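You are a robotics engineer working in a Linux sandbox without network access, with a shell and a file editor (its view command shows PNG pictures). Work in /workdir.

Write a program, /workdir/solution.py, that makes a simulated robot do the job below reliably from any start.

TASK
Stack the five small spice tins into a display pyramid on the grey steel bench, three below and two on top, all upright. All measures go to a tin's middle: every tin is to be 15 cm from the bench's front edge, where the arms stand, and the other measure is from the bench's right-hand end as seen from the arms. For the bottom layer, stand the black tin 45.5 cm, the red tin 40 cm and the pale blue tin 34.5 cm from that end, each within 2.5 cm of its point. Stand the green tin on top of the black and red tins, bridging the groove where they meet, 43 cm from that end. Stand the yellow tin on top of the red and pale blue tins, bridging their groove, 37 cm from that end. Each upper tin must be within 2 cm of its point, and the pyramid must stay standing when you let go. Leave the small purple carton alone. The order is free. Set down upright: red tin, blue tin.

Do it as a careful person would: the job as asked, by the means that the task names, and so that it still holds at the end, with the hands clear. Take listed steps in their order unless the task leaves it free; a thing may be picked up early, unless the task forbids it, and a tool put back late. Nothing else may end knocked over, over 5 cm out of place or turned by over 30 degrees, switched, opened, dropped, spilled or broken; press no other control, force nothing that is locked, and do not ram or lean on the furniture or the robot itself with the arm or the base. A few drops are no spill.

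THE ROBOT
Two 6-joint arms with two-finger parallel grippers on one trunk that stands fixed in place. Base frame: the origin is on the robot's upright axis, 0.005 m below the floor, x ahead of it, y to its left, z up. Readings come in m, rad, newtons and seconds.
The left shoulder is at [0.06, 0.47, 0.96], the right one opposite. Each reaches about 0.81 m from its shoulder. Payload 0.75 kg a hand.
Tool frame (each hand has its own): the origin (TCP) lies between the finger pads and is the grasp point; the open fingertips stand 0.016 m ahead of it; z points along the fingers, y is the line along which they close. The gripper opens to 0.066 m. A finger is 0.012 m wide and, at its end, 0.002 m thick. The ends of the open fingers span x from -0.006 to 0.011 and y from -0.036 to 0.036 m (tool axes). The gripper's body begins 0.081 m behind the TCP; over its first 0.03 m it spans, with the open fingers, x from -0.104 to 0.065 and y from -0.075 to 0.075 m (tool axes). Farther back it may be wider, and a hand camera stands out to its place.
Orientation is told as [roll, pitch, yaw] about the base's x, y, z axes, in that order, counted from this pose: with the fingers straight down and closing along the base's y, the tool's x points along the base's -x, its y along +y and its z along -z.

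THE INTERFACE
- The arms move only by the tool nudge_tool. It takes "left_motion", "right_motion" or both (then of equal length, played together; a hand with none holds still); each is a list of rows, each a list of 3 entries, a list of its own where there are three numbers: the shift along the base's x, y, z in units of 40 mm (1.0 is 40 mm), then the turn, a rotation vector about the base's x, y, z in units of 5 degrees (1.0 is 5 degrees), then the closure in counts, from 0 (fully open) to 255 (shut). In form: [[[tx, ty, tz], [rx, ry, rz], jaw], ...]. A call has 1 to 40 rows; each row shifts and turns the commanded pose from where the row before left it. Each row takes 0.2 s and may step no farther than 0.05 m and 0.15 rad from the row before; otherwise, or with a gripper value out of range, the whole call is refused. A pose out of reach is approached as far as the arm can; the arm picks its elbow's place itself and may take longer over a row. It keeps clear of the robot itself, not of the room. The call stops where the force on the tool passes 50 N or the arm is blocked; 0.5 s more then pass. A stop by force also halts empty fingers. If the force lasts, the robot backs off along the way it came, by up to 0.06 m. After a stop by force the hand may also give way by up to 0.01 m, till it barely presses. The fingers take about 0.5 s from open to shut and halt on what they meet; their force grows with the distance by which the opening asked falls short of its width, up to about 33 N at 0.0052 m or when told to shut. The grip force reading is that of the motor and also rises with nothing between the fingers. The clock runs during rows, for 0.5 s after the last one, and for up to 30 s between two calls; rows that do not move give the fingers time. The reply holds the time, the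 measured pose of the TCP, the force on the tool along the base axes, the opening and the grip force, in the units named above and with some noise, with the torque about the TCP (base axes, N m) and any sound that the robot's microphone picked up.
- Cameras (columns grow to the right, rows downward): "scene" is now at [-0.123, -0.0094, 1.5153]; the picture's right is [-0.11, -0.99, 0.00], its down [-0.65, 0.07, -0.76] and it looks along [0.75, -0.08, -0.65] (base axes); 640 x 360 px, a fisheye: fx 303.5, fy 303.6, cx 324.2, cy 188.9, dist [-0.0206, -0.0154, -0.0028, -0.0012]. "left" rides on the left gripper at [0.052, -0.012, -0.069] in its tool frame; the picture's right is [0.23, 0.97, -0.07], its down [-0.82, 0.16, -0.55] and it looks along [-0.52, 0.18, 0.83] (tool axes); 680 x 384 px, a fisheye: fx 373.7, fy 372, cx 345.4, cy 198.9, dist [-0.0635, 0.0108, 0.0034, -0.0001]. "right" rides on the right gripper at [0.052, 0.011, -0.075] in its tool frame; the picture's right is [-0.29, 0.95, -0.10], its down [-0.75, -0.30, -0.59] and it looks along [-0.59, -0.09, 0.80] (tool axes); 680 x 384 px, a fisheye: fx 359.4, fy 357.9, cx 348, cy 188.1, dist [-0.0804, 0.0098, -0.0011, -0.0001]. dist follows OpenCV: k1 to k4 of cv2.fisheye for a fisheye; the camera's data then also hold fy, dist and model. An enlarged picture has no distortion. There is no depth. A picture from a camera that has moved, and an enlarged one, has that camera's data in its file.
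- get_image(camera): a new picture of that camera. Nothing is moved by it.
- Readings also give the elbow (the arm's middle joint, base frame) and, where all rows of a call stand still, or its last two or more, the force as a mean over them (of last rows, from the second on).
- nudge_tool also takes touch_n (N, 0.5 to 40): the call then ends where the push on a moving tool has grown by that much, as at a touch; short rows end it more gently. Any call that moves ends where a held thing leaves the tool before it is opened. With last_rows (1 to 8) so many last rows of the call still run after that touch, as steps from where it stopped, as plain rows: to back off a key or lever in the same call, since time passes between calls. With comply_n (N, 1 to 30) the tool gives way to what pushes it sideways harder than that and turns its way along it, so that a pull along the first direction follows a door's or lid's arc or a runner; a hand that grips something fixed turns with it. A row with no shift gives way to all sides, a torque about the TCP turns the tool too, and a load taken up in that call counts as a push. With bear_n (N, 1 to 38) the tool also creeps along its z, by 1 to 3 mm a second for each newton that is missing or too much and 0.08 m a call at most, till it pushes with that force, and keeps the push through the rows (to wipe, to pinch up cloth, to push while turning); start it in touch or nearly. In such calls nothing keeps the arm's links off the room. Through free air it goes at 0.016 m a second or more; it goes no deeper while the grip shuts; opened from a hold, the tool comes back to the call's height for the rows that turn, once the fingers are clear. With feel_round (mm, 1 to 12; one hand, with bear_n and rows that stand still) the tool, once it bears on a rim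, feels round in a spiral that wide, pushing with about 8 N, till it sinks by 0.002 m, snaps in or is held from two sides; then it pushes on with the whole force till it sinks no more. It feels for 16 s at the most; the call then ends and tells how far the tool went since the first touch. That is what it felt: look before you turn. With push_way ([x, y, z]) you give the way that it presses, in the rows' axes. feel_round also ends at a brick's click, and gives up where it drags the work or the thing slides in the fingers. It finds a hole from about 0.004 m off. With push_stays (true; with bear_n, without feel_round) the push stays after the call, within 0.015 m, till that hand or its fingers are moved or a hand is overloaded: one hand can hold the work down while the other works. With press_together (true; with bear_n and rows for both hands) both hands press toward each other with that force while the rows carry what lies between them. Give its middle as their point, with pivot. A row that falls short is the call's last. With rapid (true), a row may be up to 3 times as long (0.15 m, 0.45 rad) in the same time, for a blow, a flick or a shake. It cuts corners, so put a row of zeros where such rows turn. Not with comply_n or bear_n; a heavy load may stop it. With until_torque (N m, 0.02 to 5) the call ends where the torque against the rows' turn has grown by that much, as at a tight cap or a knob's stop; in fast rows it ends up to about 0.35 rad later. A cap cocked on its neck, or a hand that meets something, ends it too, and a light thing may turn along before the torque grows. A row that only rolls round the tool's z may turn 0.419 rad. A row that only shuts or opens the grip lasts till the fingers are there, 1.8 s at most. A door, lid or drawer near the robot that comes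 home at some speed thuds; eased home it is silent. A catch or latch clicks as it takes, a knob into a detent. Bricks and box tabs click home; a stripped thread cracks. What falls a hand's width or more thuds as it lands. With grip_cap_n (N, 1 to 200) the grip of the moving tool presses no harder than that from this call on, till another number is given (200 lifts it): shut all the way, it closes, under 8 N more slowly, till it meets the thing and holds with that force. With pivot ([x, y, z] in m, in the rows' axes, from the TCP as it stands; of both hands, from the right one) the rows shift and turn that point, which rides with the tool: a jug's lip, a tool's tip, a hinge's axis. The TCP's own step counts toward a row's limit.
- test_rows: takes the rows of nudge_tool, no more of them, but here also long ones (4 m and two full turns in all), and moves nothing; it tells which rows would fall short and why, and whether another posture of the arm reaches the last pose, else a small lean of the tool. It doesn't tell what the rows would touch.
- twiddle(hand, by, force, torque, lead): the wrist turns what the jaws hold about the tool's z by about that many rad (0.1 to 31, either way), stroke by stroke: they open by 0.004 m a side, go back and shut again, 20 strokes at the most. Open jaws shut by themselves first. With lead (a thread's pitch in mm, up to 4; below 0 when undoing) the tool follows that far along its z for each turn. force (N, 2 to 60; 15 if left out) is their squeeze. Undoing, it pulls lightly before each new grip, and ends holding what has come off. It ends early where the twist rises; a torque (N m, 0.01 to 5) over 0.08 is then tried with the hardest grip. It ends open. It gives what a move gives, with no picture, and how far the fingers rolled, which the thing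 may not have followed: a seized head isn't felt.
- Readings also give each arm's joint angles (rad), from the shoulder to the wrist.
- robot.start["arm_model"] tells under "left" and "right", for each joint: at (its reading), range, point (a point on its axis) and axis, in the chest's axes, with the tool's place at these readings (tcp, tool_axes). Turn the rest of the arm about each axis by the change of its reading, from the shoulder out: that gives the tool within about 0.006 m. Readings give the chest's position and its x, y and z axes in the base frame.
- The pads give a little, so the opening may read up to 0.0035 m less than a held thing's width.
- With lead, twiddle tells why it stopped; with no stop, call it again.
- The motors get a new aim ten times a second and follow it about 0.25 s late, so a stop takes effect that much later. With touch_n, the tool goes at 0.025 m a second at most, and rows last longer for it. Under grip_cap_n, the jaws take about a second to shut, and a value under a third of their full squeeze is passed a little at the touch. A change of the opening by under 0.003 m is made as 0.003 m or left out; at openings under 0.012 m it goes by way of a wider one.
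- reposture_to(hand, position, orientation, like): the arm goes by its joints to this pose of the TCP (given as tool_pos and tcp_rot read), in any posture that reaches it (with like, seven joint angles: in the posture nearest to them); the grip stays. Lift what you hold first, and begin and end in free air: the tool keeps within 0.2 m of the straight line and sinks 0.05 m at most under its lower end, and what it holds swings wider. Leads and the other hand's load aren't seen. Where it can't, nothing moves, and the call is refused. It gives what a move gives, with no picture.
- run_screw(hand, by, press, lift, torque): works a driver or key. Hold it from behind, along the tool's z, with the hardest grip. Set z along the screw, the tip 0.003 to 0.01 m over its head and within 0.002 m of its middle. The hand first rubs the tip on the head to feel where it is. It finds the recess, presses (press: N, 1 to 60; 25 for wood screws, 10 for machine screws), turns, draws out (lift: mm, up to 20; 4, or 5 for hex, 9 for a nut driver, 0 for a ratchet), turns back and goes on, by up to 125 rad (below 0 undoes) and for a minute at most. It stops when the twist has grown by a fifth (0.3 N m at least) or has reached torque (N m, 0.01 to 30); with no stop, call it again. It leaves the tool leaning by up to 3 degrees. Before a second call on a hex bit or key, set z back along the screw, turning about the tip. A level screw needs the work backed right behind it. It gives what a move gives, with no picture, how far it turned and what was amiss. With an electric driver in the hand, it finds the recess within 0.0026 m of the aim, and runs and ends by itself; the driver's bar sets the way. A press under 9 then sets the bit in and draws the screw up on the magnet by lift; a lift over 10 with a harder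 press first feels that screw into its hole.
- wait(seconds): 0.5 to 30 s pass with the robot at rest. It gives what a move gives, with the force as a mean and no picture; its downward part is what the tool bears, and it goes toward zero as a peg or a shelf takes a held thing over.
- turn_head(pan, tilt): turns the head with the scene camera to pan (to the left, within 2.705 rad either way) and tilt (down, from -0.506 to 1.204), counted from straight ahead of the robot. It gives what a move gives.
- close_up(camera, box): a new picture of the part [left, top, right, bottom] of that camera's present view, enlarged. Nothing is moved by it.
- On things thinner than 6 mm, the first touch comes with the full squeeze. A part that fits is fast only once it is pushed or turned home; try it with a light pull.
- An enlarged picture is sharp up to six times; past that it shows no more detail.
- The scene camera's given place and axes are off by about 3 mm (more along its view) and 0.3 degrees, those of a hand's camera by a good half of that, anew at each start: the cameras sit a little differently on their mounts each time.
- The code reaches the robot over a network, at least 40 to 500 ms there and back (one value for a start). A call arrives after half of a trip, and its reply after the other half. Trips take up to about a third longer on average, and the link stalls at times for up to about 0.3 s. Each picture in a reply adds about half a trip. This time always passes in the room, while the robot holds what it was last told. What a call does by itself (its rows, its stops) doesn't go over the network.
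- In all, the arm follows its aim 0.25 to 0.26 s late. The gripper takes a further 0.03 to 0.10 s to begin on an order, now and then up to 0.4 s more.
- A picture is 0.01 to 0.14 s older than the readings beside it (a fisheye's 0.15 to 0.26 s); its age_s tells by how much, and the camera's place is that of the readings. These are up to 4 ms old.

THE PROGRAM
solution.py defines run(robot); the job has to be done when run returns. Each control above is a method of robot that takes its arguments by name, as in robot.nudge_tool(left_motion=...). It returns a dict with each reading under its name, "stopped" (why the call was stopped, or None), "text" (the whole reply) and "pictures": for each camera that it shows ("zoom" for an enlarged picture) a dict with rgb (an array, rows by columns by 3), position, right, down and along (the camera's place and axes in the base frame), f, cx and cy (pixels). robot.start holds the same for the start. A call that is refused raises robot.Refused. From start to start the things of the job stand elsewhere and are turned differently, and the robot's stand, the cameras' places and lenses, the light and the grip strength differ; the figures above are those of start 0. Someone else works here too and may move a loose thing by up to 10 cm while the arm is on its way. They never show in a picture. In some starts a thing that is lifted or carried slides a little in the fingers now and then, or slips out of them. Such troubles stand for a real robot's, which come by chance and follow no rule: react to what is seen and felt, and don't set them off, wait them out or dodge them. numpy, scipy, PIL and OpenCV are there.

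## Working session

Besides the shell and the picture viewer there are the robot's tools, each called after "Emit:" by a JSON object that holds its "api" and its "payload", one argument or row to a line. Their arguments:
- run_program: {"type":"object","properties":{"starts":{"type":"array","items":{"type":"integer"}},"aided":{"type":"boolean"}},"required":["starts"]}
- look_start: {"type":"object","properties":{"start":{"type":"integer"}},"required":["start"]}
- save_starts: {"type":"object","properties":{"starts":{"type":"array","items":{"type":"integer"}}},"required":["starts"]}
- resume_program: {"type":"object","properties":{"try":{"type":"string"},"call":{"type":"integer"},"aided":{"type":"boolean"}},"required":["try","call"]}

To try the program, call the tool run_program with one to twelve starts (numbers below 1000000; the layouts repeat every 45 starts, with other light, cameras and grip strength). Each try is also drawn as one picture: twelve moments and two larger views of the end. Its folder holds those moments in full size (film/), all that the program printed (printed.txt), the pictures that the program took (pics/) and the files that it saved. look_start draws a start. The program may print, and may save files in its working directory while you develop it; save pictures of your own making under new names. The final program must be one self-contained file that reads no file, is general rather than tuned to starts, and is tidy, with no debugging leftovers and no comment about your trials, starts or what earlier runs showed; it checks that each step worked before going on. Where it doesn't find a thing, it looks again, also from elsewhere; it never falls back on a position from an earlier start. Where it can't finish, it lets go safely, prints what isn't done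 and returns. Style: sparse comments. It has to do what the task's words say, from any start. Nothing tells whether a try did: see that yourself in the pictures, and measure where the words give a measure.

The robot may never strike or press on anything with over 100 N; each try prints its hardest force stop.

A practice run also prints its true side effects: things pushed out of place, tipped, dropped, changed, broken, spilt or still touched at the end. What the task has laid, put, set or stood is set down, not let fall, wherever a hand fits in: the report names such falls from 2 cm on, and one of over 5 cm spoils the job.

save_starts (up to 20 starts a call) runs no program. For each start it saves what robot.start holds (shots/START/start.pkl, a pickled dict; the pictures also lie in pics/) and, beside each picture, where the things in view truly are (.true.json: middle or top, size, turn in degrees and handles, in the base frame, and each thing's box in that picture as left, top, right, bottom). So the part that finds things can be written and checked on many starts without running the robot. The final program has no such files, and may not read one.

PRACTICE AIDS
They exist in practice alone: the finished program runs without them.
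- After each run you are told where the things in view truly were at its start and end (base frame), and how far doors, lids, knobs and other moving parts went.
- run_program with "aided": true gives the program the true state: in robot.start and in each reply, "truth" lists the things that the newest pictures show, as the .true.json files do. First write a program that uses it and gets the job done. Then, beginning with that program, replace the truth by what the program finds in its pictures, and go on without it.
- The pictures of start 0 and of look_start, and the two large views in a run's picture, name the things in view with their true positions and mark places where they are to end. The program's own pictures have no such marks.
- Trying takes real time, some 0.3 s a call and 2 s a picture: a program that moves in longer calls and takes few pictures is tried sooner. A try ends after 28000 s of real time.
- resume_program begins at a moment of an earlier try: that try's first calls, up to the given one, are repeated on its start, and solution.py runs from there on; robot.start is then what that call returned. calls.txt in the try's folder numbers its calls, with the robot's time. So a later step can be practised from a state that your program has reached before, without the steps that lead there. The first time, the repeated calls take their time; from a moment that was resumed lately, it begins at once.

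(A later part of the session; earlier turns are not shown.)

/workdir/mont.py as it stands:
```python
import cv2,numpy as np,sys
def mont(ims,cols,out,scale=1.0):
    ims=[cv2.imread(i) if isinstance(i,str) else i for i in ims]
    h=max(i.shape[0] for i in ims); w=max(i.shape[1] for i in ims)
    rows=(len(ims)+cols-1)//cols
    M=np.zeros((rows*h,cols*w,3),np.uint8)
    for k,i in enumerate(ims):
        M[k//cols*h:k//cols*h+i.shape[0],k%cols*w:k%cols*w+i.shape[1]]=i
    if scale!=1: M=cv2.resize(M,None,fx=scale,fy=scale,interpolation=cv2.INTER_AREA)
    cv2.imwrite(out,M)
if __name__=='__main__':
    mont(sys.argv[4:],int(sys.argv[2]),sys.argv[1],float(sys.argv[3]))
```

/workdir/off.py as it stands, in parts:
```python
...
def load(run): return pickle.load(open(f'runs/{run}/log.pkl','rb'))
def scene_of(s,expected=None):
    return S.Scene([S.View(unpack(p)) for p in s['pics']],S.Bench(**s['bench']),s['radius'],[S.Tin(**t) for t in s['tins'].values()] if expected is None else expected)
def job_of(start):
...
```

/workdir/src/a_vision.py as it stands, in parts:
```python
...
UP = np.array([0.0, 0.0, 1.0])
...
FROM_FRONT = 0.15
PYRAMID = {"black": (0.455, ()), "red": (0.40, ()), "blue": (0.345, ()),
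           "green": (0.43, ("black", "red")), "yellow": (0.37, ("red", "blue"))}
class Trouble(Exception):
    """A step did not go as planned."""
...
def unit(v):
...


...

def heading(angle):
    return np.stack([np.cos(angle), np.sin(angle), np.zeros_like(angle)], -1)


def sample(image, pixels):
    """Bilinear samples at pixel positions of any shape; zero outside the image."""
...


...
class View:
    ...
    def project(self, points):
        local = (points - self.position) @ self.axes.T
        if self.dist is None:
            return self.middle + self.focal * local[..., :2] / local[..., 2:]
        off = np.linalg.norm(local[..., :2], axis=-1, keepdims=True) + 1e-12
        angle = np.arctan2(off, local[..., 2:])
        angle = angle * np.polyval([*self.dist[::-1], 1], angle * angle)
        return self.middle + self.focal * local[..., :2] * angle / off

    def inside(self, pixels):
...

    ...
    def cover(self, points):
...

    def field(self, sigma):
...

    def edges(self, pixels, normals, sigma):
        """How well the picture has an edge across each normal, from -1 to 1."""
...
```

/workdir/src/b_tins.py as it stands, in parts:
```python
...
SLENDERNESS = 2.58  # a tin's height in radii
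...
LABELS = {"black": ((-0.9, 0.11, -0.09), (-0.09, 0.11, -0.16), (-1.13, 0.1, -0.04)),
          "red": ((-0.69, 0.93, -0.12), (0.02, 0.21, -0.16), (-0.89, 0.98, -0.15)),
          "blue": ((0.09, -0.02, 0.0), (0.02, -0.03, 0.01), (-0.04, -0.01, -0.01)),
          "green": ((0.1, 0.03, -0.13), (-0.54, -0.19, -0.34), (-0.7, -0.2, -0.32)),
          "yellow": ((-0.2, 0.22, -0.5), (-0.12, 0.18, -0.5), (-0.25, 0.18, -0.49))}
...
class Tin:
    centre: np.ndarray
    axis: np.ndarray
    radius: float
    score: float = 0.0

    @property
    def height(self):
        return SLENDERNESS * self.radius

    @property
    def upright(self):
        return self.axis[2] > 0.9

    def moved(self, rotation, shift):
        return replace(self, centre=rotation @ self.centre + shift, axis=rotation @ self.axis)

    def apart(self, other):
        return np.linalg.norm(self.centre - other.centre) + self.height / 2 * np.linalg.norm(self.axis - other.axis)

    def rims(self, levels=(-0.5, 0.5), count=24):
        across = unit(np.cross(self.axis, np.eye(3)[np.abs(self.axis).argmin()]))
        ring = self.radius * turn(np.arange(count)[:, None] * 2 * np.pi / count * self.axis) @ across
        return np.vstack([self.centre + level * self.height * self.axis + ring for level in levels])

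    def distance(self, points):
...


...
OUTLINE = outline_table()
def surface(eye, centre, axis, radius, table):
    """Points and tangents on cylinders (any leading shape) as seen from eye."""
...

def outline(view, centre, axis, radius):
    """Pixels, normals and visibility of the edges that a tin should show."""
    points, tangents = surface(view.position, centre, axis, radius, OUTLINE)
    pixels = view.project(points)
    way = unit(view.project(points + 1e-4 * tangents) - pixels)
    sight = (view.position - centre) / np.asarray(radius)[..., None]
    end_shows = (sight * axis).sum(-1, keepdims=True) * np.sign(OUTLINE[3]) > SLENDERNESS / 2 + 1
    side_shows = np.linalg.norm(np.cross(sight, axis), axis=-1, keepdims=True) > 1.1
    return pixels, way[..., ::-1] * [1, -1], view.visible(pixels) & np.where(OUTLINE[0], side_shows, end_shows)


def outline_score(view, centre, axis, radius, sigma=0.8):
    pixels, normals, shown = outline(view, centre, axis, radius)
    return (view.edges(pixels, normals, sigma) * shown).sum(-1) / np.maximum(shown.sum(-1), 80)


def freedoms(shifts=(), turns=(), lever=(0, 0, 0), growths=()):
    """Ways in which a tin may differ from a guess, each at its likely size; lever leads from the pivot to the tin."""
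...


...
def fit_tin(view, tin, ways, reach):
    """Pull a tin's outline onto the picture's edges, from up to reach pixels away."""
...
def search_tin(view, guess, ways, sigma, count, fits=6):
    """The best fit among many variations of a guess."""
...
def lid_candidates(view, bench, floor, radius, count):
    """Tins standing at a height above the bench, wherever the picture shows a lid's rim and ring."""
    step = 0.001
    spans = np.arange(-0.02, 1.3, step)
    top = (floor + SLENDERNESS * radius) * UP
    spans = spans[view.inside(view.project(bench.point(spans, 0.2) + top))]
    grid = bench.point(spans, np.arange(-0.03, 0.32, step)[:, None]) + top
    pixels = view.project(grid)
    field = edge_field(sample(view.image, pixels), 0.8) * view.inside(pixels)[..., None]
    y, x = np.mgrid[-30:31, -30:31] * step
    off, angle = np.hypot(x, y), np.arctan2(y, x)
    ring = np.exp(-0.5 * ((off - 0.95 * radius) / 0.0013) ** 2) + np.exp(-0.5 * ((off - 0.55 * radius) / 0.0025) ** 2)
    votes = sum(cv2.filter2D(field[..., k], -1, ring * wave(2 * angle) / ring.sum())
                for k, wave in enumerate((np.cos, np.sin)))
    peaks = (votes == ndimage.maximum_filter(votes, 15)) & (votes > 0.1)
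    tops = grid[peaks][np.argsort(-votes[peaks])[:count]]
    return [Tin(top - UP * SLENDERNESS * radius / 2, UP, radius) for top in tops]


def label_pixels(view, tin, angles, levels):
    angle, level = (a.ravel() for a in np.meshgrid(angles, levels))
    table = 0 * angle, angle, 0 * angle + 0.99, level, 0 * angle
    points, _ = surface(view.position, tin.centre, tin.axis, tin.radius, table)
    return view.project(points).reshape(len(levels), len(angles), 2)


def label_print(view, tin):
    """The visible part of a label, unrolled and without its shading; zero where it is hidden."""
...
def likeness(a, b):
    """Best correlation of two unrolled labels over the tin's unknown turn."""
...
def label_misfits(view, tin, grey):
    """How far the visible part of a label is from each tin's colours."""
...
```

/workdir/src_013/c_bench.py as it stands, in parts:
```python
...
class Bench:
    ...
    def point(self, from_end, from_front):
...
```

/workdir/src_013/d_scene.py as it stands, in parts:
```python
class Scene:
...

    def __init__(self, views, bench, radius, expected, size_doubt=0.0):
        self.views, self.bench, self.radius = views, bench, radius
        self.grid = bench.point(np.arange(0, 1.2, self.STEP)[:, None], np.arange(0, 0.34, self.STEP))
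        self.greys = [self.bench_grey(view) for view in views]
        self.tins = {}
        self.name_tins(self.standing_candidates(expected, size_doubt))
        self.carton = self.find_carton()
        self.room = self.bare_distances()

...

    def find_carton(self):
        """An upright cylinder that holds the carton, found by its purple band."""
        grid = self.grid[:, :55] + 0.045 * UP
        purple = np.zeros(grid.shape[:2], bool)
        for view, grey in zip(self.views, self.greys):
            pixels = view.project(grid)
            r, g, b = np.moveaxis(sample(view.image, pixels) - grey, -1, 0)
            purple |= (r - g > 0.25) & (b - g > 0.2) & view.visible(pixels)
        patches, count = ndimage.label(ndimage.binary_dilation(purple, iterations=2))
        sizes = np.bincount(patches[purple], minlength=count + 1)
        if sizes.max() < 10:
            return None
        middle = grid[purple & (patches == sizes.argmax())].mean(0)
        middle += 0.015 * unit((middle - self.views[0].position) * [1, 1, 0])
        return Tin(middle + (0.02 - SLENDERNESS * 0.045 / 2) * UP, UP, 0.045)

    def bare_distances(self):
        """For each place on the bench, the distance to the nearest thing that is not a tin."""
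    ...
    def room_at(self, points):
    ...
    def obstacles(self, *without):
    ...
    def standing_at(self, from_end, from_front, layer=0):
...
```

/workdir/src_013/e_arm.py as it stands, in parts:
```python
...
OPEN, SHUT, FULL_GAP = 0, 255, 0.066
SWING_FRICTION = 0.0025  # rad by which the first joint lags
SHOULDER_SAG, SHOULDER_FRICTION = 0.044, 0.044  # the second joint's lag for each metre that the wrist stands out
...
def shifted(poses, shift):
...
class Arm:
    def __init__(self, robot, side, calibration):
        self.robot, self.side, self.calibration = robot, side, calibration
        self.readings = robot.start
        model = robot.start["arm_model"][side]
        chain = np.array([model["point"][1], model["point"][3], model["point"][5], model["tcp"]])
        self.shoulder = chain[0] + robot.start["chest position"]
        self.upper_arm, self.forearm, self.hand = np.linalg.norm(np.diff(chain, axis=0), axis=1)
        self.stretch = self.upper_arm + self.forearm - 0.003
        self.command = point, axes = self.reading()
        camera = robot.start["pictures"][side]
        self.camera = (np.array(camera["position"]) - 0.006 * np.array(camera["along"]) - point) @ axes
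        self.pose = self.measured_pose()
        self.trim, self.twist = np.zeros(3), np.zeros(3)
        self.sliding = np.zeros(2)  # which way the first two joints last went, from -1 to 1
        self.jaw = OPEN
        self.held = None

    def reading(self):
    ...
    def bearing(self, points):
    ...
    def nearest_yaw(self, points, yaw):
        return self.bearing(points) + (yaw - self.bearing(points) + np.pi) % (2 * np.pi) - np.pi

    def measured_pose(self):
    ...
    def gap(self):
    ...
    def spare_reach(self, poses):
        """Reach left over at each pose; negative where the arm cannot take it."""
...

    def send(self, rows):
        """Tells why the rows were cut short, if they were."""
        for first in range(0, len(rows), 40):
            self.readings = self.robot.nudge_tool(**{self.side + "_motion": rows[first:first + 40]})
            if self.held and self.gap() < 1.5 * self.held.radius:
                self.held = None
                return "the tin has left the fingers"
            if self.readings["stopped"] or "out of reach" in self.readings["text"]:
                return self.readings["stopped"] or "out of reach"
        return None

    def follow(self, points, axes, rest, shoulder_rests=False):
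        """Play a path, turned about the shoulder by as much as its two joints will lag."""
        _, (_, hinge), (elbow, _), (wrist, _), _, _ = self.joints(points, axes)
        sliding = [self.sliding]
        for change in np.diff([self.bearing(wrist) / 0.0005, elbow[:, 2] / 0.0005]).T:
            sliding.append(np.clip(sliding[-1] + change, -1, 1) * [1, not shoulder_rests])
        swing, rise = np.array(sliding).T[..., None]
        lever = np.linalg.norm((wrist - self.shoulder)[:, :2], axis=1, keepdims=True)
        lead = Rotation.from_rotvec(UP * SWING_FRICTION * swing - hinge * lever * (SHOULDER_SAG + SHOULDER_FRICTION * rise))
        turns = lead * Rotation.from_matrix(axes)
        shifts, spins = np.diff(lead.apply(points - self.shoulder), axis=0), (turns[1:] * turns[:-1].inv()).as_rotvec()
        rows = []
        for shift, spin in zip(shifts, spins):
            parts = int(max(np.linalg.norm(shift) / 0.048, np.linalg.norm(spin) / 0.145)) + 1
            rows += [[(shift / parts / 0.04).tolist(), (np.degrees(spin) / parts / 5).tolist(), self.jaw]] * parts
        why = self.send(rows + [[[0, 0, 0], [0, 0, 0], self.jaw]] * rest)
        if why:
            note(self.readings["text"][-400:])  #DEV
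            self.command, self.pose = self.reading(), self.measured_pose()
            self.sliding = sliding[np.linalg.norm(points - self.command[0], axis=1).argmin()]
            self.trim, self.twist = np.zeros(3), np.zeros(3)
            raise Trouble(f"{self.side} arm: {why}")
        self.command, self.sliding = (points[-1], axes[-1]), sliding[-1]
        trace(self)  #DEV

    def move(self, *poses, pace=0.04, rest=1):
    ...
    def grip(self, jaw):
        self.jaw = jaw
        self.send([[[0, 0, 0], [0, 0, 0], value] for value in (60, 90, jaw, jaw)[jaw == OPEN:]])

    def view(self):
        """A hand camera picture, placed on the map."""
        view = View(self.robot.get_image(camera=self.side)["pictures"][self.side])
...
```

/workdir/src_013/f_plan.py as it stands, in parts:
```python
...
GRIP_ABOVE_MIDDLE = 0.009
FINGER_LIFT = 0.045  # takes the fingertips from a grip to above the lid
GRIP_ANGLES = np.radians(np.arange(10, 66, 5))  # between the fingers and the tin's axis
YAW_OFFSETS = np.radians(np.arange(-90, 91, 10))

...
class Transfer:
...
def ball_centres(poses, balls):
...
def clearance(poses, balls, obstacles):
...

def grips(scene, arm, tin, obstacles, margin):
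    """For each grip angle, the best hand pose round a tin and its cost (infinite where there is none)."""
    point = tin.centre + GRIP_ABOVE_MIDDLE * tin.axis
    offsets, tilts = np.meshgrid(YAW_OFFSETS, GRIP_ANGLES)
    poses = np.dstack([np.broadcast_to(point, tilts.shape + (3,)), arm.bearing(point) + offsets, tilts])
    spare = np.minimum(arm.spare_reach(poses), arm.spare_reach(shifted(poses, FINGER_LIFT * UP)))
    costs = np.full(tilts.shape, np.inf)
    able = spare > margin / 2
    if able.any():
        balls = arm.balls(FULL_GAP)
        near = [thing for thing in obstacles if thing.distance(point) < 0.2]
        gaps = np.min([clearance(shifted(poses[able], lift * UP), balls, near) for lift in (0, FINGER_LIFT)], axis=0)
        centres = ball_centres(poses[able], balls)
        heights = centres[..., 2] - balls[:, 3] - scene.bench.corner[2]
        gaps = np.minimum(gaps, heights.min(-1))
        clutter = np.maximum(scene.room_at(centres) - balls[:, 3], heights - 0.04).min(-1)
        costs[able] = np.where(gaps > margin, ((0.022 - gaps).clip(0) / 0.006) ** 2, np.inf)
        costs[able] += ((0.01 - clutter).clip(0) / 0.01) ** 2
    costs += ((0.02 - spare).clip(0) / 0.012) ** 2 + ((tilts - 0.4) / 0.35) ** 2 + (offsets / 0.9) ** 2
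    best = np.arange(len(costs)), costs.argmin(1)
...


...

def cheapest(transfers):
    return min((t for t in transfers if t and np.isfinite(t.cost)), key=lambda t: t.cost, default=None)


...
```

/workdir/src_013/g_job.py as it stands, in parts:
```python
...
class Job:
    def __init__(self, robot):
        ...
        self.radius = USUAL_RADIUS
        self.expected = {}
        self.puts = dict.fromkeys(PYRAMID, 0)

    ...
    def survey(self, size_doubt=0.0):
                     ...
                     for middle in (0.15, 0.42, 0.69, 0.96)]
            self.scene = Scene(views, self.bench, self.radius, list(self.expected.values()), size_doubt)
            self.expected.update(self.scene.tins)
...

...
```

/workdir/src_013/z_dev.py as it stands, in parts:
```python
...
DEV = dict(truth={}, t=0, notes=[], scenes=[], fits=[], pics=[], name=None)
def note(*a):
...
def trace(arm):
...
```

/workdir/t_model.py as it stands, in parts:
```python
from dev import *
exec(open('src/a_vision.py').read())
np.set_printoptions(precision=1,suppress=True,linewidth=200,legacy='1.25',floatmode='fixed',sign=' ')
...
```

```bash
cd /workdir && export OMP_NUM_THREADS=1 && python3 - <<'E'
p='src/b_tins.py'; s=open(p).read()
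s=s.replace('''def outline(view, centre, axis, radius):
    """Pixels, normals and visibility of the edges that a tin should show."""
    points, tangents = surface(view.position, centre, axis, radius, OUTLINE)
''','''def outline(view, centre, axis, radius, table=OUTLINE):
    """Pixels, normals and visibility of the edges that a tin should show."""
    points, tangents = surface(view.position, centre, axis, radius, table)
''')
s=s.replace("np.sign(OUTLINE[3])","np.sign(table[3])").replace("np.where(OUTLINE[0], side_shows","np.where(table[0], side_shows")
s=s.replace('''def outline_score(view, centre, axis, radius, sigma=0.8):
    pixels, normals, shown = outline(view, centre, axis, radius)
    return (view.edges(pixels, normals, sigma) * shown).sum(-1) / np.maximum(shown.sum(-1), 80)
''','''def outline_score(view, centre, axis, radius, sigma=0.8, stride=1):
    pixels, normals, shown = outline(view, centre, axis, radius, OUTLINE[:, ::stride])
    return (view.edges(pixels, normals, sigma) * shown).sum(-1) / np.maximum(shown.sum(-1), 80 / stride)
''')
s=s.replace('''    def moved(self, rotation, shift):''','''    @property
    def lying(self):
        return abs(self.axis[2]) < 0.7

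    def moved(self, rotation, shift):''')
s=s.replace('''def label_pixels(''','''def lying_candidates(view, places, radius, count):
    """Tins lying at some of these places, wherever the picture shows their outline best."""
    centres = places + radius * UP
    texture = cv2.GaussianBlur(np.linalg.norm(view.field(2.5), axis=-1) * view.unexplained, (0, 0), 20)
    centres = centres[np.argsort(-sample(texture, view.project(centres)))[:1500]]
    axes = heading(np.radians(np.arange(0, 180, 12)))
    scores = np.array([outline_score(view, centres, axis, radius, 2.5, 3) for axis in axes])
    tins = []
    for k in np.argsort(-scores.max(0))[:200]:
        if all(np.linalg.norm(tin.centre - centres[k]) > 0.01 for tin in tins):
            tins.append(Tin(centres[k], axes[scores[:, k].argmax()], radius))
    return tins[:count]


def label_pixels(''')
open(p,'w').write(s)

p='src/d_scene.py'; s=open(p).read()
a=s.index('    def __init__'); b=s.index('    def find_carton')
s=s[:a]+'''    def __init__(self, views, bench, radius, expected, prints, size_doubt=0.0):
        self.views, self.bench, self.radius, self.prints = views, bench, radius, prints
        self.grid = bench.point(np.arange(0, 1.2, self.STEP)[:, None], np.arange(0, 0.34, self.STEP))
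        self.greys = [self.bench_grey(view) for view in views]
        self.ways = freedoms(0.003 * np.eye(3)[:2], [0.08 * UP], growths=[size_doubt])
        self.tins = {}
        floors = (0,) if size_doubt else (0, SLENDERNESS * radius)
        standing = [sum((lid_candidates(view, bench, floor, radius, 8) for floor in floors), expected) for view in views]
        self.name_tins(standing, 1)
        if len(self.tins) < len(LABELS):
            places = np.vstack([self.grid.reshape(-1, 3) + floor * UP for floor in floors])
            places = places[self.borne(places)]
            self.name_tins([lying_candidates(view, places, radius, 8) + tins for view, tins in zip(views, standing)], 1, -1)
        self.carton = self.find_carton()
        self.room = self.bare_distances()

    def bench_grey(self, view):
        pixels = view.project(self.grid[:, 3:50])
        return np.median(sample(view.image, pixels[view.inside(pixels)]), axis=0)

    def borne(self, places):
        on_tins = [tin.distance(places) < 0.012 for tin in self.tins.values()]
        return np.any([places[:, 2] < self.bench.corner[2] + 0.01, *on_tins], axis=0)

    def name_tins(self, guesses, *signs):
        """Take the most convincing candidate first, so that tins behind it are judged by what shows of them."""
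        candidates = [(k, search_tin(view, replace(guess, axis=sign * guess.axis), self.ways, 1.2, 150, 2))
                      for k, view in enumerate(self.views) for guess in guesses[k] for sign in signs
                      if view.inside(view.project(guess.rims())).all()]
        while len(self.tins) < len(LABELS):
            options = [(value, name, k, tin) for k, tin in candidates for name, value in self.values(k, tin)]
            value, name, k, tin = max(options, key=lambda option: option[0], default=[0] * 4)
            if value < 0.38:
                return
            tin = self.tins[name] = replace(fit_tin(self.views[k], tin, self.ways, 1.5), score=value)
            label = label_print(self.views[k], tin)
            self.prints[name] = max(self.prints.get(name, label), label, key=np.count_nonzero)
            for view in self.views:
                view.cover(tin.rims())

    def values(self, k, tin):
        """How well a candidate passes for each missing tin: by outline, colours and the label seen on it before."""
        view = self.views[k]
        score = outline_score(view, tin.centre, tin.axis, tin.radius)
        if score < 0.3 or any(other.distance(tin.centre) < 0.7 * self.radius for other in self.tins.values()):
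            return
        label = label_print(view, tin)
        for name, misfit in label_misfits(view, tin, self.greys[k]).items():
            if name not in self.tins:
                known = (likeness(self.prints[name], label) - 0.7) * (label != 0).mean() if name in self.prints else 0
                yield name, score - 0.6 * max(misfit - 0.1, 0) + 0.5 * known

'''+s[b:]
open(p,'w').write(s)
p='src/g_job.py'; s=open(p).read()
s=s.replace("list(self.expected.values()), size_doubt)","list(self.expected.values()), self.prints, size_doubt)")
s=s.replace("        self.expected = {}\n        self.puts","        self.expected, self.prints = {}, {}\n        self.puts")
open(p,'w').write(s)
s=open('off.py').read()
s=s.replace("def scene_of(s,expected=None):","def scene_of(s,expected=None,prints=None):").replace("if expected is None else expected)","if expected is None else expected,{} if prints is None else prints)")
open('off.py','w').write(s)
E
python3 build.py; cat > t1.py <<'E'
from off import *
import time
np.set_printoptions(precision=3)
sc,fits=load('013_start14'); P={}
for s in sc[1:6]:
    t0=time.process_time(); n=scene_of(s,[],P)
    print(round(s['t']),round(time.process_time()-t0,1),{k:(round(t.score,2),t.centre,t.axis) if not t.upright else round(t.score,2) for k,t in n.tins.items()})
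E
python3 t1.py
```

```text
1308 lines
54 2.3 {'black': 0.68, 'yellow': 0.64, 'green': 0.63, 'red': 0.63, 'blue': 0.58}
111 2.5 {'black': 0.82, 'yellow': 0.78, 'green': 0.78, 'red': 0.77, 'blue': 0.73}
163 2.4 {'black': 0.82, 'yellow': 0.78, 'green': 0.77, 'blue': 0.72, 'red': 0.71}
195 7.9 {'black': 0.81, 'yellow': 0.78, 'green': 0.77, 'red': 0.75, 'blue': (0.58, array([ 0.48 , -0.261,  0.917]), array([0.686, 0.728, 0.   ]))}
216 8.2 {'black': 0.81, 'yellow': 0.78, 'green': 0.77, 'red': 0.75, 'blue': (0.59, array([ 0.48 , -0.261,  0.917]), array([0.686, 0.727, 0.   ]))}
```

```bash
cd /workdir && export OMP_NUM_THREADS=1 && python3 - <<'E'
p='src/d_scene.py'; s=open(p).read()
a=s.index('    def __init__'); b=s.index('    def find_carton')
s=s[:a]+'''    def __init__(self, views, bench, radius, expected, prints, size_doubt=0.0):
        self.views, self.bench, self.radius, self.prints = views, bench, radius, prints
        self.grid = bench.point(np.arange(0, 1.2, self.STEP)[:, None], np.arange(0, 0.34, self.STEP))
        self.ways = freedoms(0.003 * np.eye(3)[:2], [0.08 * UP], growths=[size_doubt])
        self.floors = (0,) if size_doubt else (0, SLENDERNESS * radius)
        self.tins = {}
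        self.find_tins(views, expected)
        self.carton = self.find_carton()
        self.room = self.bare_distances()

    def bench_grey(self, view):
        pixels = view.project(self.grid[:, 3:50])
        inside = view.inside(pixels)
        return np.median(sample(view.image, pixels[inside]), axis=0) if inside.any() else view.image.mean((0, 1))

    def find_tins(self, views, expected):
        """Upright tins first; any that are then missing may lie or stand on their lids."""
        for view in views:
            for tin in self.tins.values():
                view.cover(tin.rims())
        standing = [(view, tin) for view in views for tin in expected]
        standing += [(view, tin) for view in views for floor in self.floors
                     for tin in lid_candidates(view, self.bench, floor, self.radius, 8)]
        self.name_tins(views, standing)
        if len(self.tins) < len(LABELS):
            places = self.grid.reshape(-1, 3)
            raised = places + SLENDERNESS * self.radius * UP
            places = np.vstack([places, *(raised[tin.distance(raised) < 0.006] for tin in self.tins.values())])
            guesses = standing + [(view, tin) for view in views for tin in lying_candidates(view, places, self.radius, 8)]
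            self.name_tins(views, guesses + [(view, replace(tin, axis=-tin.axis)) for view, tin in guesses])

    def name_tins(self, views, guesses):
        """Take the most convincing candidate first, so that tins behind it are judged by what shows of them."""
        greys = {view: self.bench_grey(view) for view in views}
        candidates = [(view, search_tin(view, guess, self.ways, 1.2, 150, 2)) for view, guess in guesses
                      if view.inside(view.project(guess.rims())).all()]
        while True:
            options = [(value, name, view, tin) for view, tin in candidates
                       for name, value in self.values(view, tin, greys[view]) if value > 0.38]
            if not options:
                return
            value, name, view, tin = max(options, key=lambda option: option[0])
            tin = self.tins[name] = replace(fit_tin(view, tin, self.ways, 1.5), score=value)
            label = label_print(view, tin)
            self.prints[name] = max(label, self.prints.get(name, label), key=np.count_nonzero)
            for view in views:
                view.cover(tin.rims())

    def values(self, view, tin, grey):
        """How well a candidate passes for each missing tin: by outline, colours and the label seen on it before."""
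        score = outline_score(view, tin.centre, tin.axis, tin.radius)
        if score < 0.3 or any(other.distance(tin.centre) < 0.7 * self.radius for other in self.tins.values()):
            return
        label = label_print(view, tin)
        for name, misfit in label_misfits(view, tin, grey).items():
            if name not in self.tins:
                known = (likeness(self.prints[name], label) - 0.7) * (label != 0).mean() if name in self.prints else 0
                yield name, score - 0.6 * max(misfit - 0.1, 0) + 0.5 * known

'''+s[b:]
s=s.replace('''        for view, grey in zip(self.views, self.greys):
            pixels = view.project(grid)
            r, g, b = np.moveaxis(sample(view.image, pixels) - grey, -1, 0)''','''        for view in self.views:
            pixels = view.project(grid)
            r, g, b = np.moveaxis(sample(view.image, pixels) - self.bench_grey(view), -1, 0)''')
open(p,'w').write(s)

p='src/b_tins.py'; s=open(p).read()
s=s.replace('''    spans = spans[view.inside(view.project(bench.point(spans, 0.2) + top))]
''','''    spans = spans[view.inside(view.project(bench.point(spans, 0.2) + top))]
    if len(spans) < 50:
        return []
''')
open(p,'w').write(s)

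p='src/a_vision.py'; s=open(p).read()
s=s.replace('''        angle = np.arctan2(off, local[..., 2:])
''','''        angle = np.arctan2(off, local[..., 2:]).clip(0, 1.45)
''')
open(p,'w').write(s)

p='src/e_arm.py'; s=open(p).read()
s=s.replace('''        turns = lead * Rotation.from_matrix(axes)
        shifts, spins = np.diff(lead.apply(points - self.shoulder), axis=0), (turns[1:] * turns[:-1].inv()).as_rotvec()
''','''        turns = lead * Rotation.from_matrix(axes)
        shifts, spins = np.diff(lead.apply(points - self.shoulder), axis=0), (turns[1:] * turns[:-1].inv()).as_rotvec()
''')
s=s.replace('''        lead = Rotation.from_rotvec(UP * SWING_FRICTION * swing - hinge * lever * (SHOULDER_SAG + SHOULDER_FRICTION * rise))
''','''        lead = UP * SWING_FRICTION * swing - hinge * lever * (SHOULDER_SAG + SHOULDER_FRICTION * rise)
        lead[0] *= not self.cut_short  # a stop sets the command to the measured pose
        lead = Rotation.from_rotvec(lead)
''')
s=s.replace('''        why = self.send(rows + [[[0, 0, 0], [0, 0, 0], self.jaw]] * rest)
        if why:
            note(self.readings["text"][-400:])  #DEV
            self.command, self.pose = self.reading(), self.measured_pose()
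            self.sliding = sliding[np.linalg.norm(points - self.command[0], axis=1).argmin()]
            self.trim, self.twist = np.zeros(3), np.zeros(3)
            raise Trouble(f"{self.side} arm: {why}")
        self.command, self.sliding = (points[-1], axes[-1]), sliding[-1]
        trace(self)  #DEV
''','''        self.command, self.sliding, self.cut_short = (points[-1], axes[-1]), sliding[-1], False
        self.send(rows + [[[0, 0, 0], [0, 0, 0], self.jaw]] * rest)
        trace(self)  #DEV
''')
a=s.index('    def send'); b=s.index('    def follow')
s=s[:a]+'''    def send(self, rows):
        for first in range(0, len(rows), 40):
            self.readings = self.robot.nudge_tool(**{self.side + "_motion": rows[first:first + 40]})
            why = self.readings["stopped"] or "out of reach" in self.readings["text"] and "out of reach"
            if why:
                note(self.readings["stopped"], self.readings["text"][:400])  #DEV
                self.command, self.pose, self.cut_short = self.reading(), self.measured_pose(), True
                self.trim, self.twist = np.zeros(3), np.zeros(3)
            if self.held and self.gap() < 1.5 * self.held.radius:
                self.held, why = None, "the tin has left the fingers"
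            if why:
                raise Trouble(f"{self.side} arm: {why}")

'''+s[b:]
s=s.replace('''        self.jaw = OPEN
        self.held = None
''','''        self.cut_short = False
        self.jaw = OPEN
        self.held = None
''')
open(p,'w').write(s)
E
grep -h -i -B1 -A3 "left the\|stopped\|out of reach" runs/013_start14/printed.txt runs/013_start43/printed.txt runs/013_start15/printed.txt | cut -c1-330 | head -20; grep -h -o "out of reach.\{0,250\}" runs/*/notes.txt runs/*/printed.txt runs/*/calls.txt | sort | uniq -c | sort -rn | head -5 | cut -c1-330; grep -n -i "stop\|left the" runs/013_start14/calls.txt | head -3 | cut -c1-400
```

```text
right arm: the tin has left the fingers; looking again
the blue tin is not where it was; looking again
the blue tin is not where it was; looking again
the blue tin is not where it was; looking again
--
right arm: does not come to its pose
left arm: the tin has left the fingers; looking again
right arm: the tin has left the fingers; looking again
Not done: these tins are not in their places: black, green
--
right arm: stopped in row 8 (right hand): the force on the tool passed its limit at 50 N (the readings are from after the stop); the commanded pose is now the measured one; looking again
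The pyramid stands. Off their points by: black 2 mm, red 5 mm, blue 4 mm, green 3 mm, yellow 9 mm
      1 out of reach, approached as far as the arm can: row 1 (row 1: the arm can't take that pose from this posture; short by 0.021 m and 0.017 rad)
      1 out of reach
```

```bash
cd /workdir && grep -h "out of reach" runs/*/notes.txt runs/*/printed.txt | cut -c1-700 | head -3; grep -l "out of reach" runs/*/notes.txt runs/*/printed.txt; awk '{print}' runs/013_start14/calls.txt | sed -n '1,3p' | cut -c1-200; grep -n " 18[0-9]\.[0-9]" runs/013_start14/calls.txt | cut -c1-160 | head; cat dev.py | head -30
```

```text
right hand out of reach, approached as far as the arm can: row 1 (row 1: the arm can't take that pose from this posture; short by 0.021 m and 0.017 rad)
right arm: out of reach
runs/013_start12/notes.txt
runs/013_start12/printed.txt
1 5.3 s nudge_tool
2 10.1 s nudge_tool
3 11.6 s turn_head
91:91 181.8 s nudge_tool
92:92 182.1 s get_image
93:93 184.8 s nudge_tool
94:94 186.6 s nudge_tool
95:95 188.9 s nudge_tool
import pickle,numpy as np,cv2,glob
from mont import mont
NAMES={'pepper tin':'black','chilli powder tin':'red','aniseed tin':'blue','bay leaf tin':'green','pine nut tin':'yellow'}
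def proj(c,P):
    q=(np.asarray(P)-c['position'])@np.array([c['right'],c['down'],c['along']]).T
    if 'dist' not in c: return np.stack([c['cx']+c['f']*q[...,0]/q[...,2],c['cy']+c['f']*q[...,1]/q[...,2]],-1)
    rho=np.hypot(q[...,0],q[...,1]); th=np.arctan2(rho,q[...,2]); k=c['dist']
    d=th*(1+k[0]*th**2+k[1]*th**4+k[2]*th**6+k[3]*th**8)/rho
    return np.stack([c['cx']+c['f']*d*q[...,0],c['cy']+c['fy']*d*q[...,1]],-1)
def bgr(p): return np.ascontiguousarray(p['rgb'][:,:,::-1]).copy()
def poly(im,u,col=(0,255,255),closed=True):
    cv2.polylines(im,[np.round(np.clip(u,-3000,3000)*16).astype(np.int32)],closed,col,1,cv2.LINE_AA,4)
def draw_true(im,c,t):
    a=np.linspace(0,2*np.pi,40); r=t['size'][0]/2
    for z in t['foot_top_z']:
        poly(im,proj(c,np.c_[t['centre'][0]+r*np.cos(a),t['centre'][1]+r*np.sin(a),a*0+z]))
```

```bash
cd /workdir && cp solution.py solution_dev_backup.py && cat > solution.py <<'E'
def short(r):
    return [l for l in r['text'].splitlines() if not l.startswith(('left_','chest','head','right_joint','right_elbow','right_ft'))], r['stopped']
def run(robot):
    Z=[0,0,0]
    r=robot.nudge_tool(right_motion=[[[.1,-.05,0],Z,255]]*12+[[Z,Z,255]]*3); print(short(r))
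    r=robot.nudge_tool(right_motion=[[Z,Z,0]]*3+[[[0,0,.7],Z,0]]*5); print(r['right_tool_pos'])
    r=robot.nudge_tool(right_motion=[[[1,0,0],Z,0]]*8); print(short(r))
    r=robot.nudge_tool(right_motion=[[[-1,0,0],Z,0]]*8); print(short(r))
E
```

```text
(no output)
```

Emit:
{"api": "resume_program", "payload": {
  "try": "013_start14",
  "call": 92,
  "aided": true
}}

```text
start 14: the program ran to its end; ended at 191 s after 4 calls; force stops 0; side effects: aniseed tin was let fall 3 cm into its place; picture: runs/014_start14/film.png
truly, at the start (base frame, m): pepper tin middle [0.467, 0.13, 0.923], turned 87.0 degrees; packing bench corner top [0.515, -0.34, 0.894], turned -93.0 degrees; chilli powder tin middle [0.435, -0.002, 0.923], turned -93.0 degrees; aniseed tin middle [0.456, -0.245, 0.923], turned -166.0 degrees; bay leaf tin middle [0.597, 0.111, 0.923], turned 89.0 degrees; pine nut tin middle [0.522, 0.2, 0.923], turned 163.0 degrees; yeast carton middle [0.51, 0.348, 0.923], turned -65.0 degrees; ink pad middle [0.695, -0.18, 0.902], turned -3.0 degrees; plum middle [0.689, -0.325, 0.928], turned -61.0 degrees
truly, at the end (base frame, m): pepper tin middle [0.529, -0.147, 0.923], turned 66.0 degrees; packing bench corner top [0.515, -0.34, 0.894], turned -93.0 degrees; chilli powder tin middle [0.525, -0.205, 0.923], turned -94.0 degrees; aniseed tin middle [0.469, -0.27, 0.923], turned -164.0 degrees; bay leaf tin middle [0.597, 0.111, 0.923], turned 89.0 degrees; pine nut tin middle [0.522, 0.2, 0.923], turned 163.0 degrees
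(['t: 184.3', 'right_tool_pos: [0.4678, -0.2536, 0.9931]', 'right_tcp_rot: [0.155, -0.398, 0.33]', 'right_wrist_force: [0.6, -0.3, -0.1]', 'right_finger_gap: 0.0', 'right_grip_force: 25.8', "right joints allow a turn about the tool's z of: [2.967, -2.967]", 'stopped in row 5 (right hand): the held thing left the tool; the commanded pose is now the measured one'], 'stopped in row 5 (right hand): the held thing left the tool; the commanded pose is now the measured one')
[0.4693, -0.2534, 1.1317]
(['t: 188.6', 'right_tool_pos: [0.5844, -0.2516, 1.1316]', 'right_tcp_rot: [0.153, -0.394, 0.332]', 'right_wrist_force: [-13.5, -4.5, -6.7]', 'right_finger_gap: 0.0657', 'right_grip_force: 0.1', 'right hand out of reach, approached as far as the arm can: row 3 (row 3: the arm is stretched; short by 0.005 m and 0.0 rad)', "right joints allow a turn about the tool's z of: [2.967, -2.967]"], None)
(['t: 191.3', 'right_tool_pos: [0.2699, -0.25, 1.1348]', 'right_tcp_rot: [0.15, -0.4, 0.329]', 'right_wrist_force: [8.6, 9.0, 8.4]', 'right_finger_gap: 0.0657', 'right_grip_force: 0.0', "right joints allow a turn about the tool's z of: [2.443, -3.491]"], None)
```

```bash
cd /workdir && export OMP_NUM_THREADS=1 && python3 - <<'E'
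p='src/e_arm.py'; s=open(p).read()
s=s.replace('''            why = self.readings["stopped"] or "out of reach" in self.readings["text"] and "out of reach"
''','''            stopped = self.readings["stopped"]
            why = stopped or ("out of reach" if "out of reach" in self.readings["text"] else None)
''')
s=s.replace("self.command, self.pose, self.cut_short = self.reading(), self.measured_pose(), True","self.command, self.pose, self.stopped = self.reading(), self.measured_pose(), bool(stopped)")
s=s.replace("self.cut_short","self.stopped")
s=s.replace('''note(self.readings["stopped"], self.readings["text"][:400])''','''note("STOP", why)''')
s=s.replace('''        self.send([[[0, 0, 0], [0, 0, 0], value] for value in (60, 90, jaw, jaw)[jaw == OPEN:]])
''','''        self.send([[[0, 0, 0], [0, 0, 0], value] for value in (60, 90, jaw, jaw)[jaw == OPEN:]])
        if jaw == OPEN and self.gap() < FULL_GAP - 0.008:
            raise Trouble(f"{self.side} arm: the fingers have not opened")
''')
open(p,'w').write(s)

p='src/f_plan.py'; s=open(p).read()
s=s.replace('''GRIP_ANGLES = np.radians(np.arange(10, 66, 5))  # between the fingers and the tin's axis
''','''GRIP_ANGLES = np.radians(np.arange(-180, 180, 5))  # of the fingers against the way from a tin's lid to its foot
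''')
a=s.index('def grips('); b=s.index('def cheapest')
s=s[:a]+'''def grip_poses(arm, tin):
    """Hand poses round a tin, by grip angle and yaw, and which of them lean within sensible limits."""
    if tin.lying:
        point, least = tin.centre + GRIP_ABOVE_MIDDLE * tin.axis + 0.004 * UP, -50
        yaws = arm.nearest_yaw(point, np.arctan2(tin.axis[1], tin.axis[0]) + np.array([0, np.pi]))
    else:
        point, least = tin.centre + GRIP_ABOVE_MIDDLE * UP, 10
        yaws = arm.bearing(point) + YAW_OFFSETS
    tilts = wrapped(GRIP_ANGLES[:, None] + np.arctan2(-heading(yaws) @ tin.axis, tin.axis[2]))
    poses = np.dstack([np.broadcast_to(point, tilts.shape + (3,)), np.broadcast_to(yaws, tilts.shape), tilts])
    return poses, (np.degrees(tilts) > least - 1) & (np.degrees(tilts) < 66)


class Planner:
    """Chooses the next transfer that brings a tin nearer to its target."""

    def __init__(self, scene, arms, margin, failed_poses):
        self.scene, self.arms, self.margin, self.failed_poses = scene, arms, margin, failed_poses
        self.known = {}

    def pose_costs(self, arm, poses, obstacles):
        scene, balls = self.scene, arm.balls(FULL_GAP)
        lifted = shifted(poses, FINGER_LIFT * UP)
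        spare = np.minimum(arm.spare_reach(poses), arm.spare_reach(lifted))
        costs = np.full(len(poses), np.inf)
        able = spare > self.margin / 2
        if able.any():
            near = [thing for thing in obstacles if thing.distance(poses[0, :3]) < 0.2]
            centres = ball_centres(poses[able], balls)
            heights = centres[..., 2] - balls[:, 3] - scene.bench.corner[2]
            gaps = np.minimum(clearance(np.array([poses[able], lifted[able]]), balls, near).min(0),
                              heights[:, balls[:, 2] < -0.02].min(-1))
            clutter = np.maximum(scene.room_at(centres) - balls[:, 3], heights - 0.04).min(-1)
            costs[able] = np.where(gaps > self.margin, ((0.022 - gaps).clip(0) / 0.006) ** 2, np.inf)
            costs[able] += ((0.01 - clutter).clip(0) / 0.01) ** 2
        for failed in self.failed_poses:
            costs += 2 * (np.linalg.norm((poses - failed) / [0.02, 0.02, 0.02, 0.3, 0.15], axis=1) < 1)
        return (costs + ((0.022 - spare).clip(0) / 0.008) ** 2 + ((poses[:, 4] - 0.4) / 0.35) ** 2
                + ((poses[:, 3] - arm.bearing(poses[:, :3])) / 0.9) ** 2)

    def grips(self, arm, tin, without):
        """For each grip angle, the best hand pose round a tin and its cost (infinite where there is none)."""
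        key = arm.side, tin.centre.tobytes(), tin.axis.tobytes(), without
        if key not in self.known:
            poses, sensible = grip_poses(arm, tin)
            costs = np.full(sensible.shape, np.inf)
            costs[sensible] = self.pose_costs(arm, poses[sensible], self.scene.obstacles(*without))
            best = np.arange(len(costs)), costs.argmin(1)
            self.known[key] = costs[best], poses[best]
        return self.known[key]

    def direct(self, name, source, target, *ignored):
        options = []
        for arm in self.arms:
            pick_costs, picks = self.grips(arm, source, (name, *ignored))
            if np.isfinite(pick_costs).any():
                put_costs, puts = self.grips(arm, target, (name, *ignored))
                k = (pick_costs + put_costs).argmin()
                options.append(Transfer(name, arm, target, picks[k], puts[k], pick_costs[k] + put_costs[k]))
        return cheapest(options)

    def free_spots(self, name, keep_off=()):
        """Bare places away from the pyramid where a tin neither hides another nor is hidden."""
        scene = self.scene
        others = scene.obstacles(name)
        taken = [scene.standing_at(from_end, FROM_FRONT) for from_end, _ in PYRAMID.values()]
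        taken += others + [replace(tin, radius=0.06) for tin in keep_off]
        for from_end in np.arange(0.1, 1.0, 0.025):
            for from_front in (0.055, 0.08, 0.11, 0.14):
                spot = scene.standing_at(from_end, from_front)
                gap = min(thing.distance(spot.centre) for thing in taken) - spot.radius
                sight = unit((spot.centre - scene.views[0].position) * [1, 1, 0])
                hiding = any(thing.distance(spot.centre + way * 0.06 * sight) < 0.015
                             for thing in others for way in (-1, 1))
                if gap > 0.025 and scene.room_at(spot.centre) > 0.035:
                    yield spot, hiding + max(0.06 - gap, 0) / 0.03 + (max(0.11 - from_front, 0) / 0.045) ** 2

    def relay(self, name, ways, *ignored):
        """The first half of the best of several moves by way of a stop, for a change of arm or of grip."""
        source, options = self.scene.tins[name], []
        for stop, target, cost in ways:
            first = self.direct(name, source, stop, *ignored)
            second = first and self.direct(name, stop, target, *ignored)
            if second:
                way = np.linalg.norm(stop.centre - source.centre) + np.linalg.norm(stop.centre - target.centre)
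                options.append(replace(first, cost=first.cost + second.cost + cost + 3 * way + 4))
        return cheapest(options)

    def toward(self, name, target, *ignored):
        direct = self.direct(name, self.scene.tins[name], target, *ignored)
        if direct and direct.cost < 6:
            return direct
        ways = [(spot, target, cost) for spot, cost in self.free_spots(name)]
        return cheapest([direct, self.relay(name, ways, *ignored)])

    def aside(self, name, keep_off, *ignored):
        """Stand a tin on a free spot; a fallen one may first have to be laid down another way round."""
        source, spots, options = self.scene.tins[name], list(self.free_spots(name, keep_off)), []
        for spot, cost in spots:
            move = self.direct(name, source, spot, *ignored)
            if move:
                options.append(replace(move, cost=move.cost + cost + 8 * np.linalg.norm(spot.centre - source.centre)))
        if options or source.upright:
            return cheapest(options)
        ways = [(Tin(spot.centre + (spot.radius - spot.height / 2) * UP, axis, spot.radius), spot, 3 * cost)
                for spot, cost in spots for axis in heading(np.arange(12) * np.pi / 6)]
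        return self.relay(name, ways, *ignored)

    def next_transfer(self, name, target, loose, keep_off=(), depth=3):
        """A step toward a target, or without one toward any free spot; tins in the way are moved first."""
        def move(*ignored):
            return self.toward(name, target, *ignored) if target else self.aside(name, keep_off, *ignored)

        def blocks(other):
            room = source.radius + (0.012 if other in loose else 0.001)
            return tins[other].rests_on(source) or (target and tins[other].distance(target.centre) < room)

        tins = self.scene.tins
        source = tins[name]
        ends = [source, target] if target else [source]
        gaps = {other: min(tin.distance(end.centre) for end in ends) for other, tin in tins.items() if other != name}
        near = sorted((other for other in gaps if gaps[other] < 0.13), key=lambda n: (n not in loose, gaps[n]))
        blocking = [other for other in near if blocks(other)]
        if not blocking:
            transfer = move()
            if transfer or not depth or not move(*near):
                return transfer
            blocking = [other for other in near if move(other)] or near
        for other in blocking if depth else ():
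            transfer = self.next_transfer(other, None, loose, (*keep_off, *ends), depth - 1)
            if transfer:
                return transfer
        return None


'''+s[b:]
open(p,'w').write(s)

p='src/b_tins.py'; s=open(p).read()
s=s.replace('''    def rims(self,''','''    def rests_on(self, other):
        offset = self.centre - other.centre
        return offset[2] > 1.5 * self.radius and np.linalg.norm(offset[:2]) < 2 * self.radius

    def rims(self,''')
open(p,'w').write(s)
p='src/a_vision.py'; s=open(p).read()
s=s.replace('''def heading(angle):''','''def wrapped(angle):
    return (angle + np.pi) % (2 * np.pi) - np.pi


def heading(angle):''')
open(p,'w').write(s)
p='src/e_arm.py'; s=open(p).read()
s=s.replace("return self.bearing(points) + (yaw - self.bearing(points) + np.pi) % (2 * np.pi) - np.pi","return self.bearing(points) + wrapped(yaw - self.bearing(points))")
open(p,'w').write(s)
E
python3 - <<'E'
import pickle,numpy as np
st=pickle.load(open('/workdir/shots/0/start.pkl','rb'))
print(st['arm_model']['right']['range'], st['arm_model']['right']['at'])
E
```

```text
[[-3.05433, 3.05433], [-1.81514, 1.22173], [0.0, 0.0], [0.03491, 3.10669], [-3.05433, 3.05433], [-1.8326, 2.19911], [-3.05433, 3.05433]] [0.66602, -0.03421, 0.0, 1.42628, -0.00175, 1.76016, 0.66392]
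```

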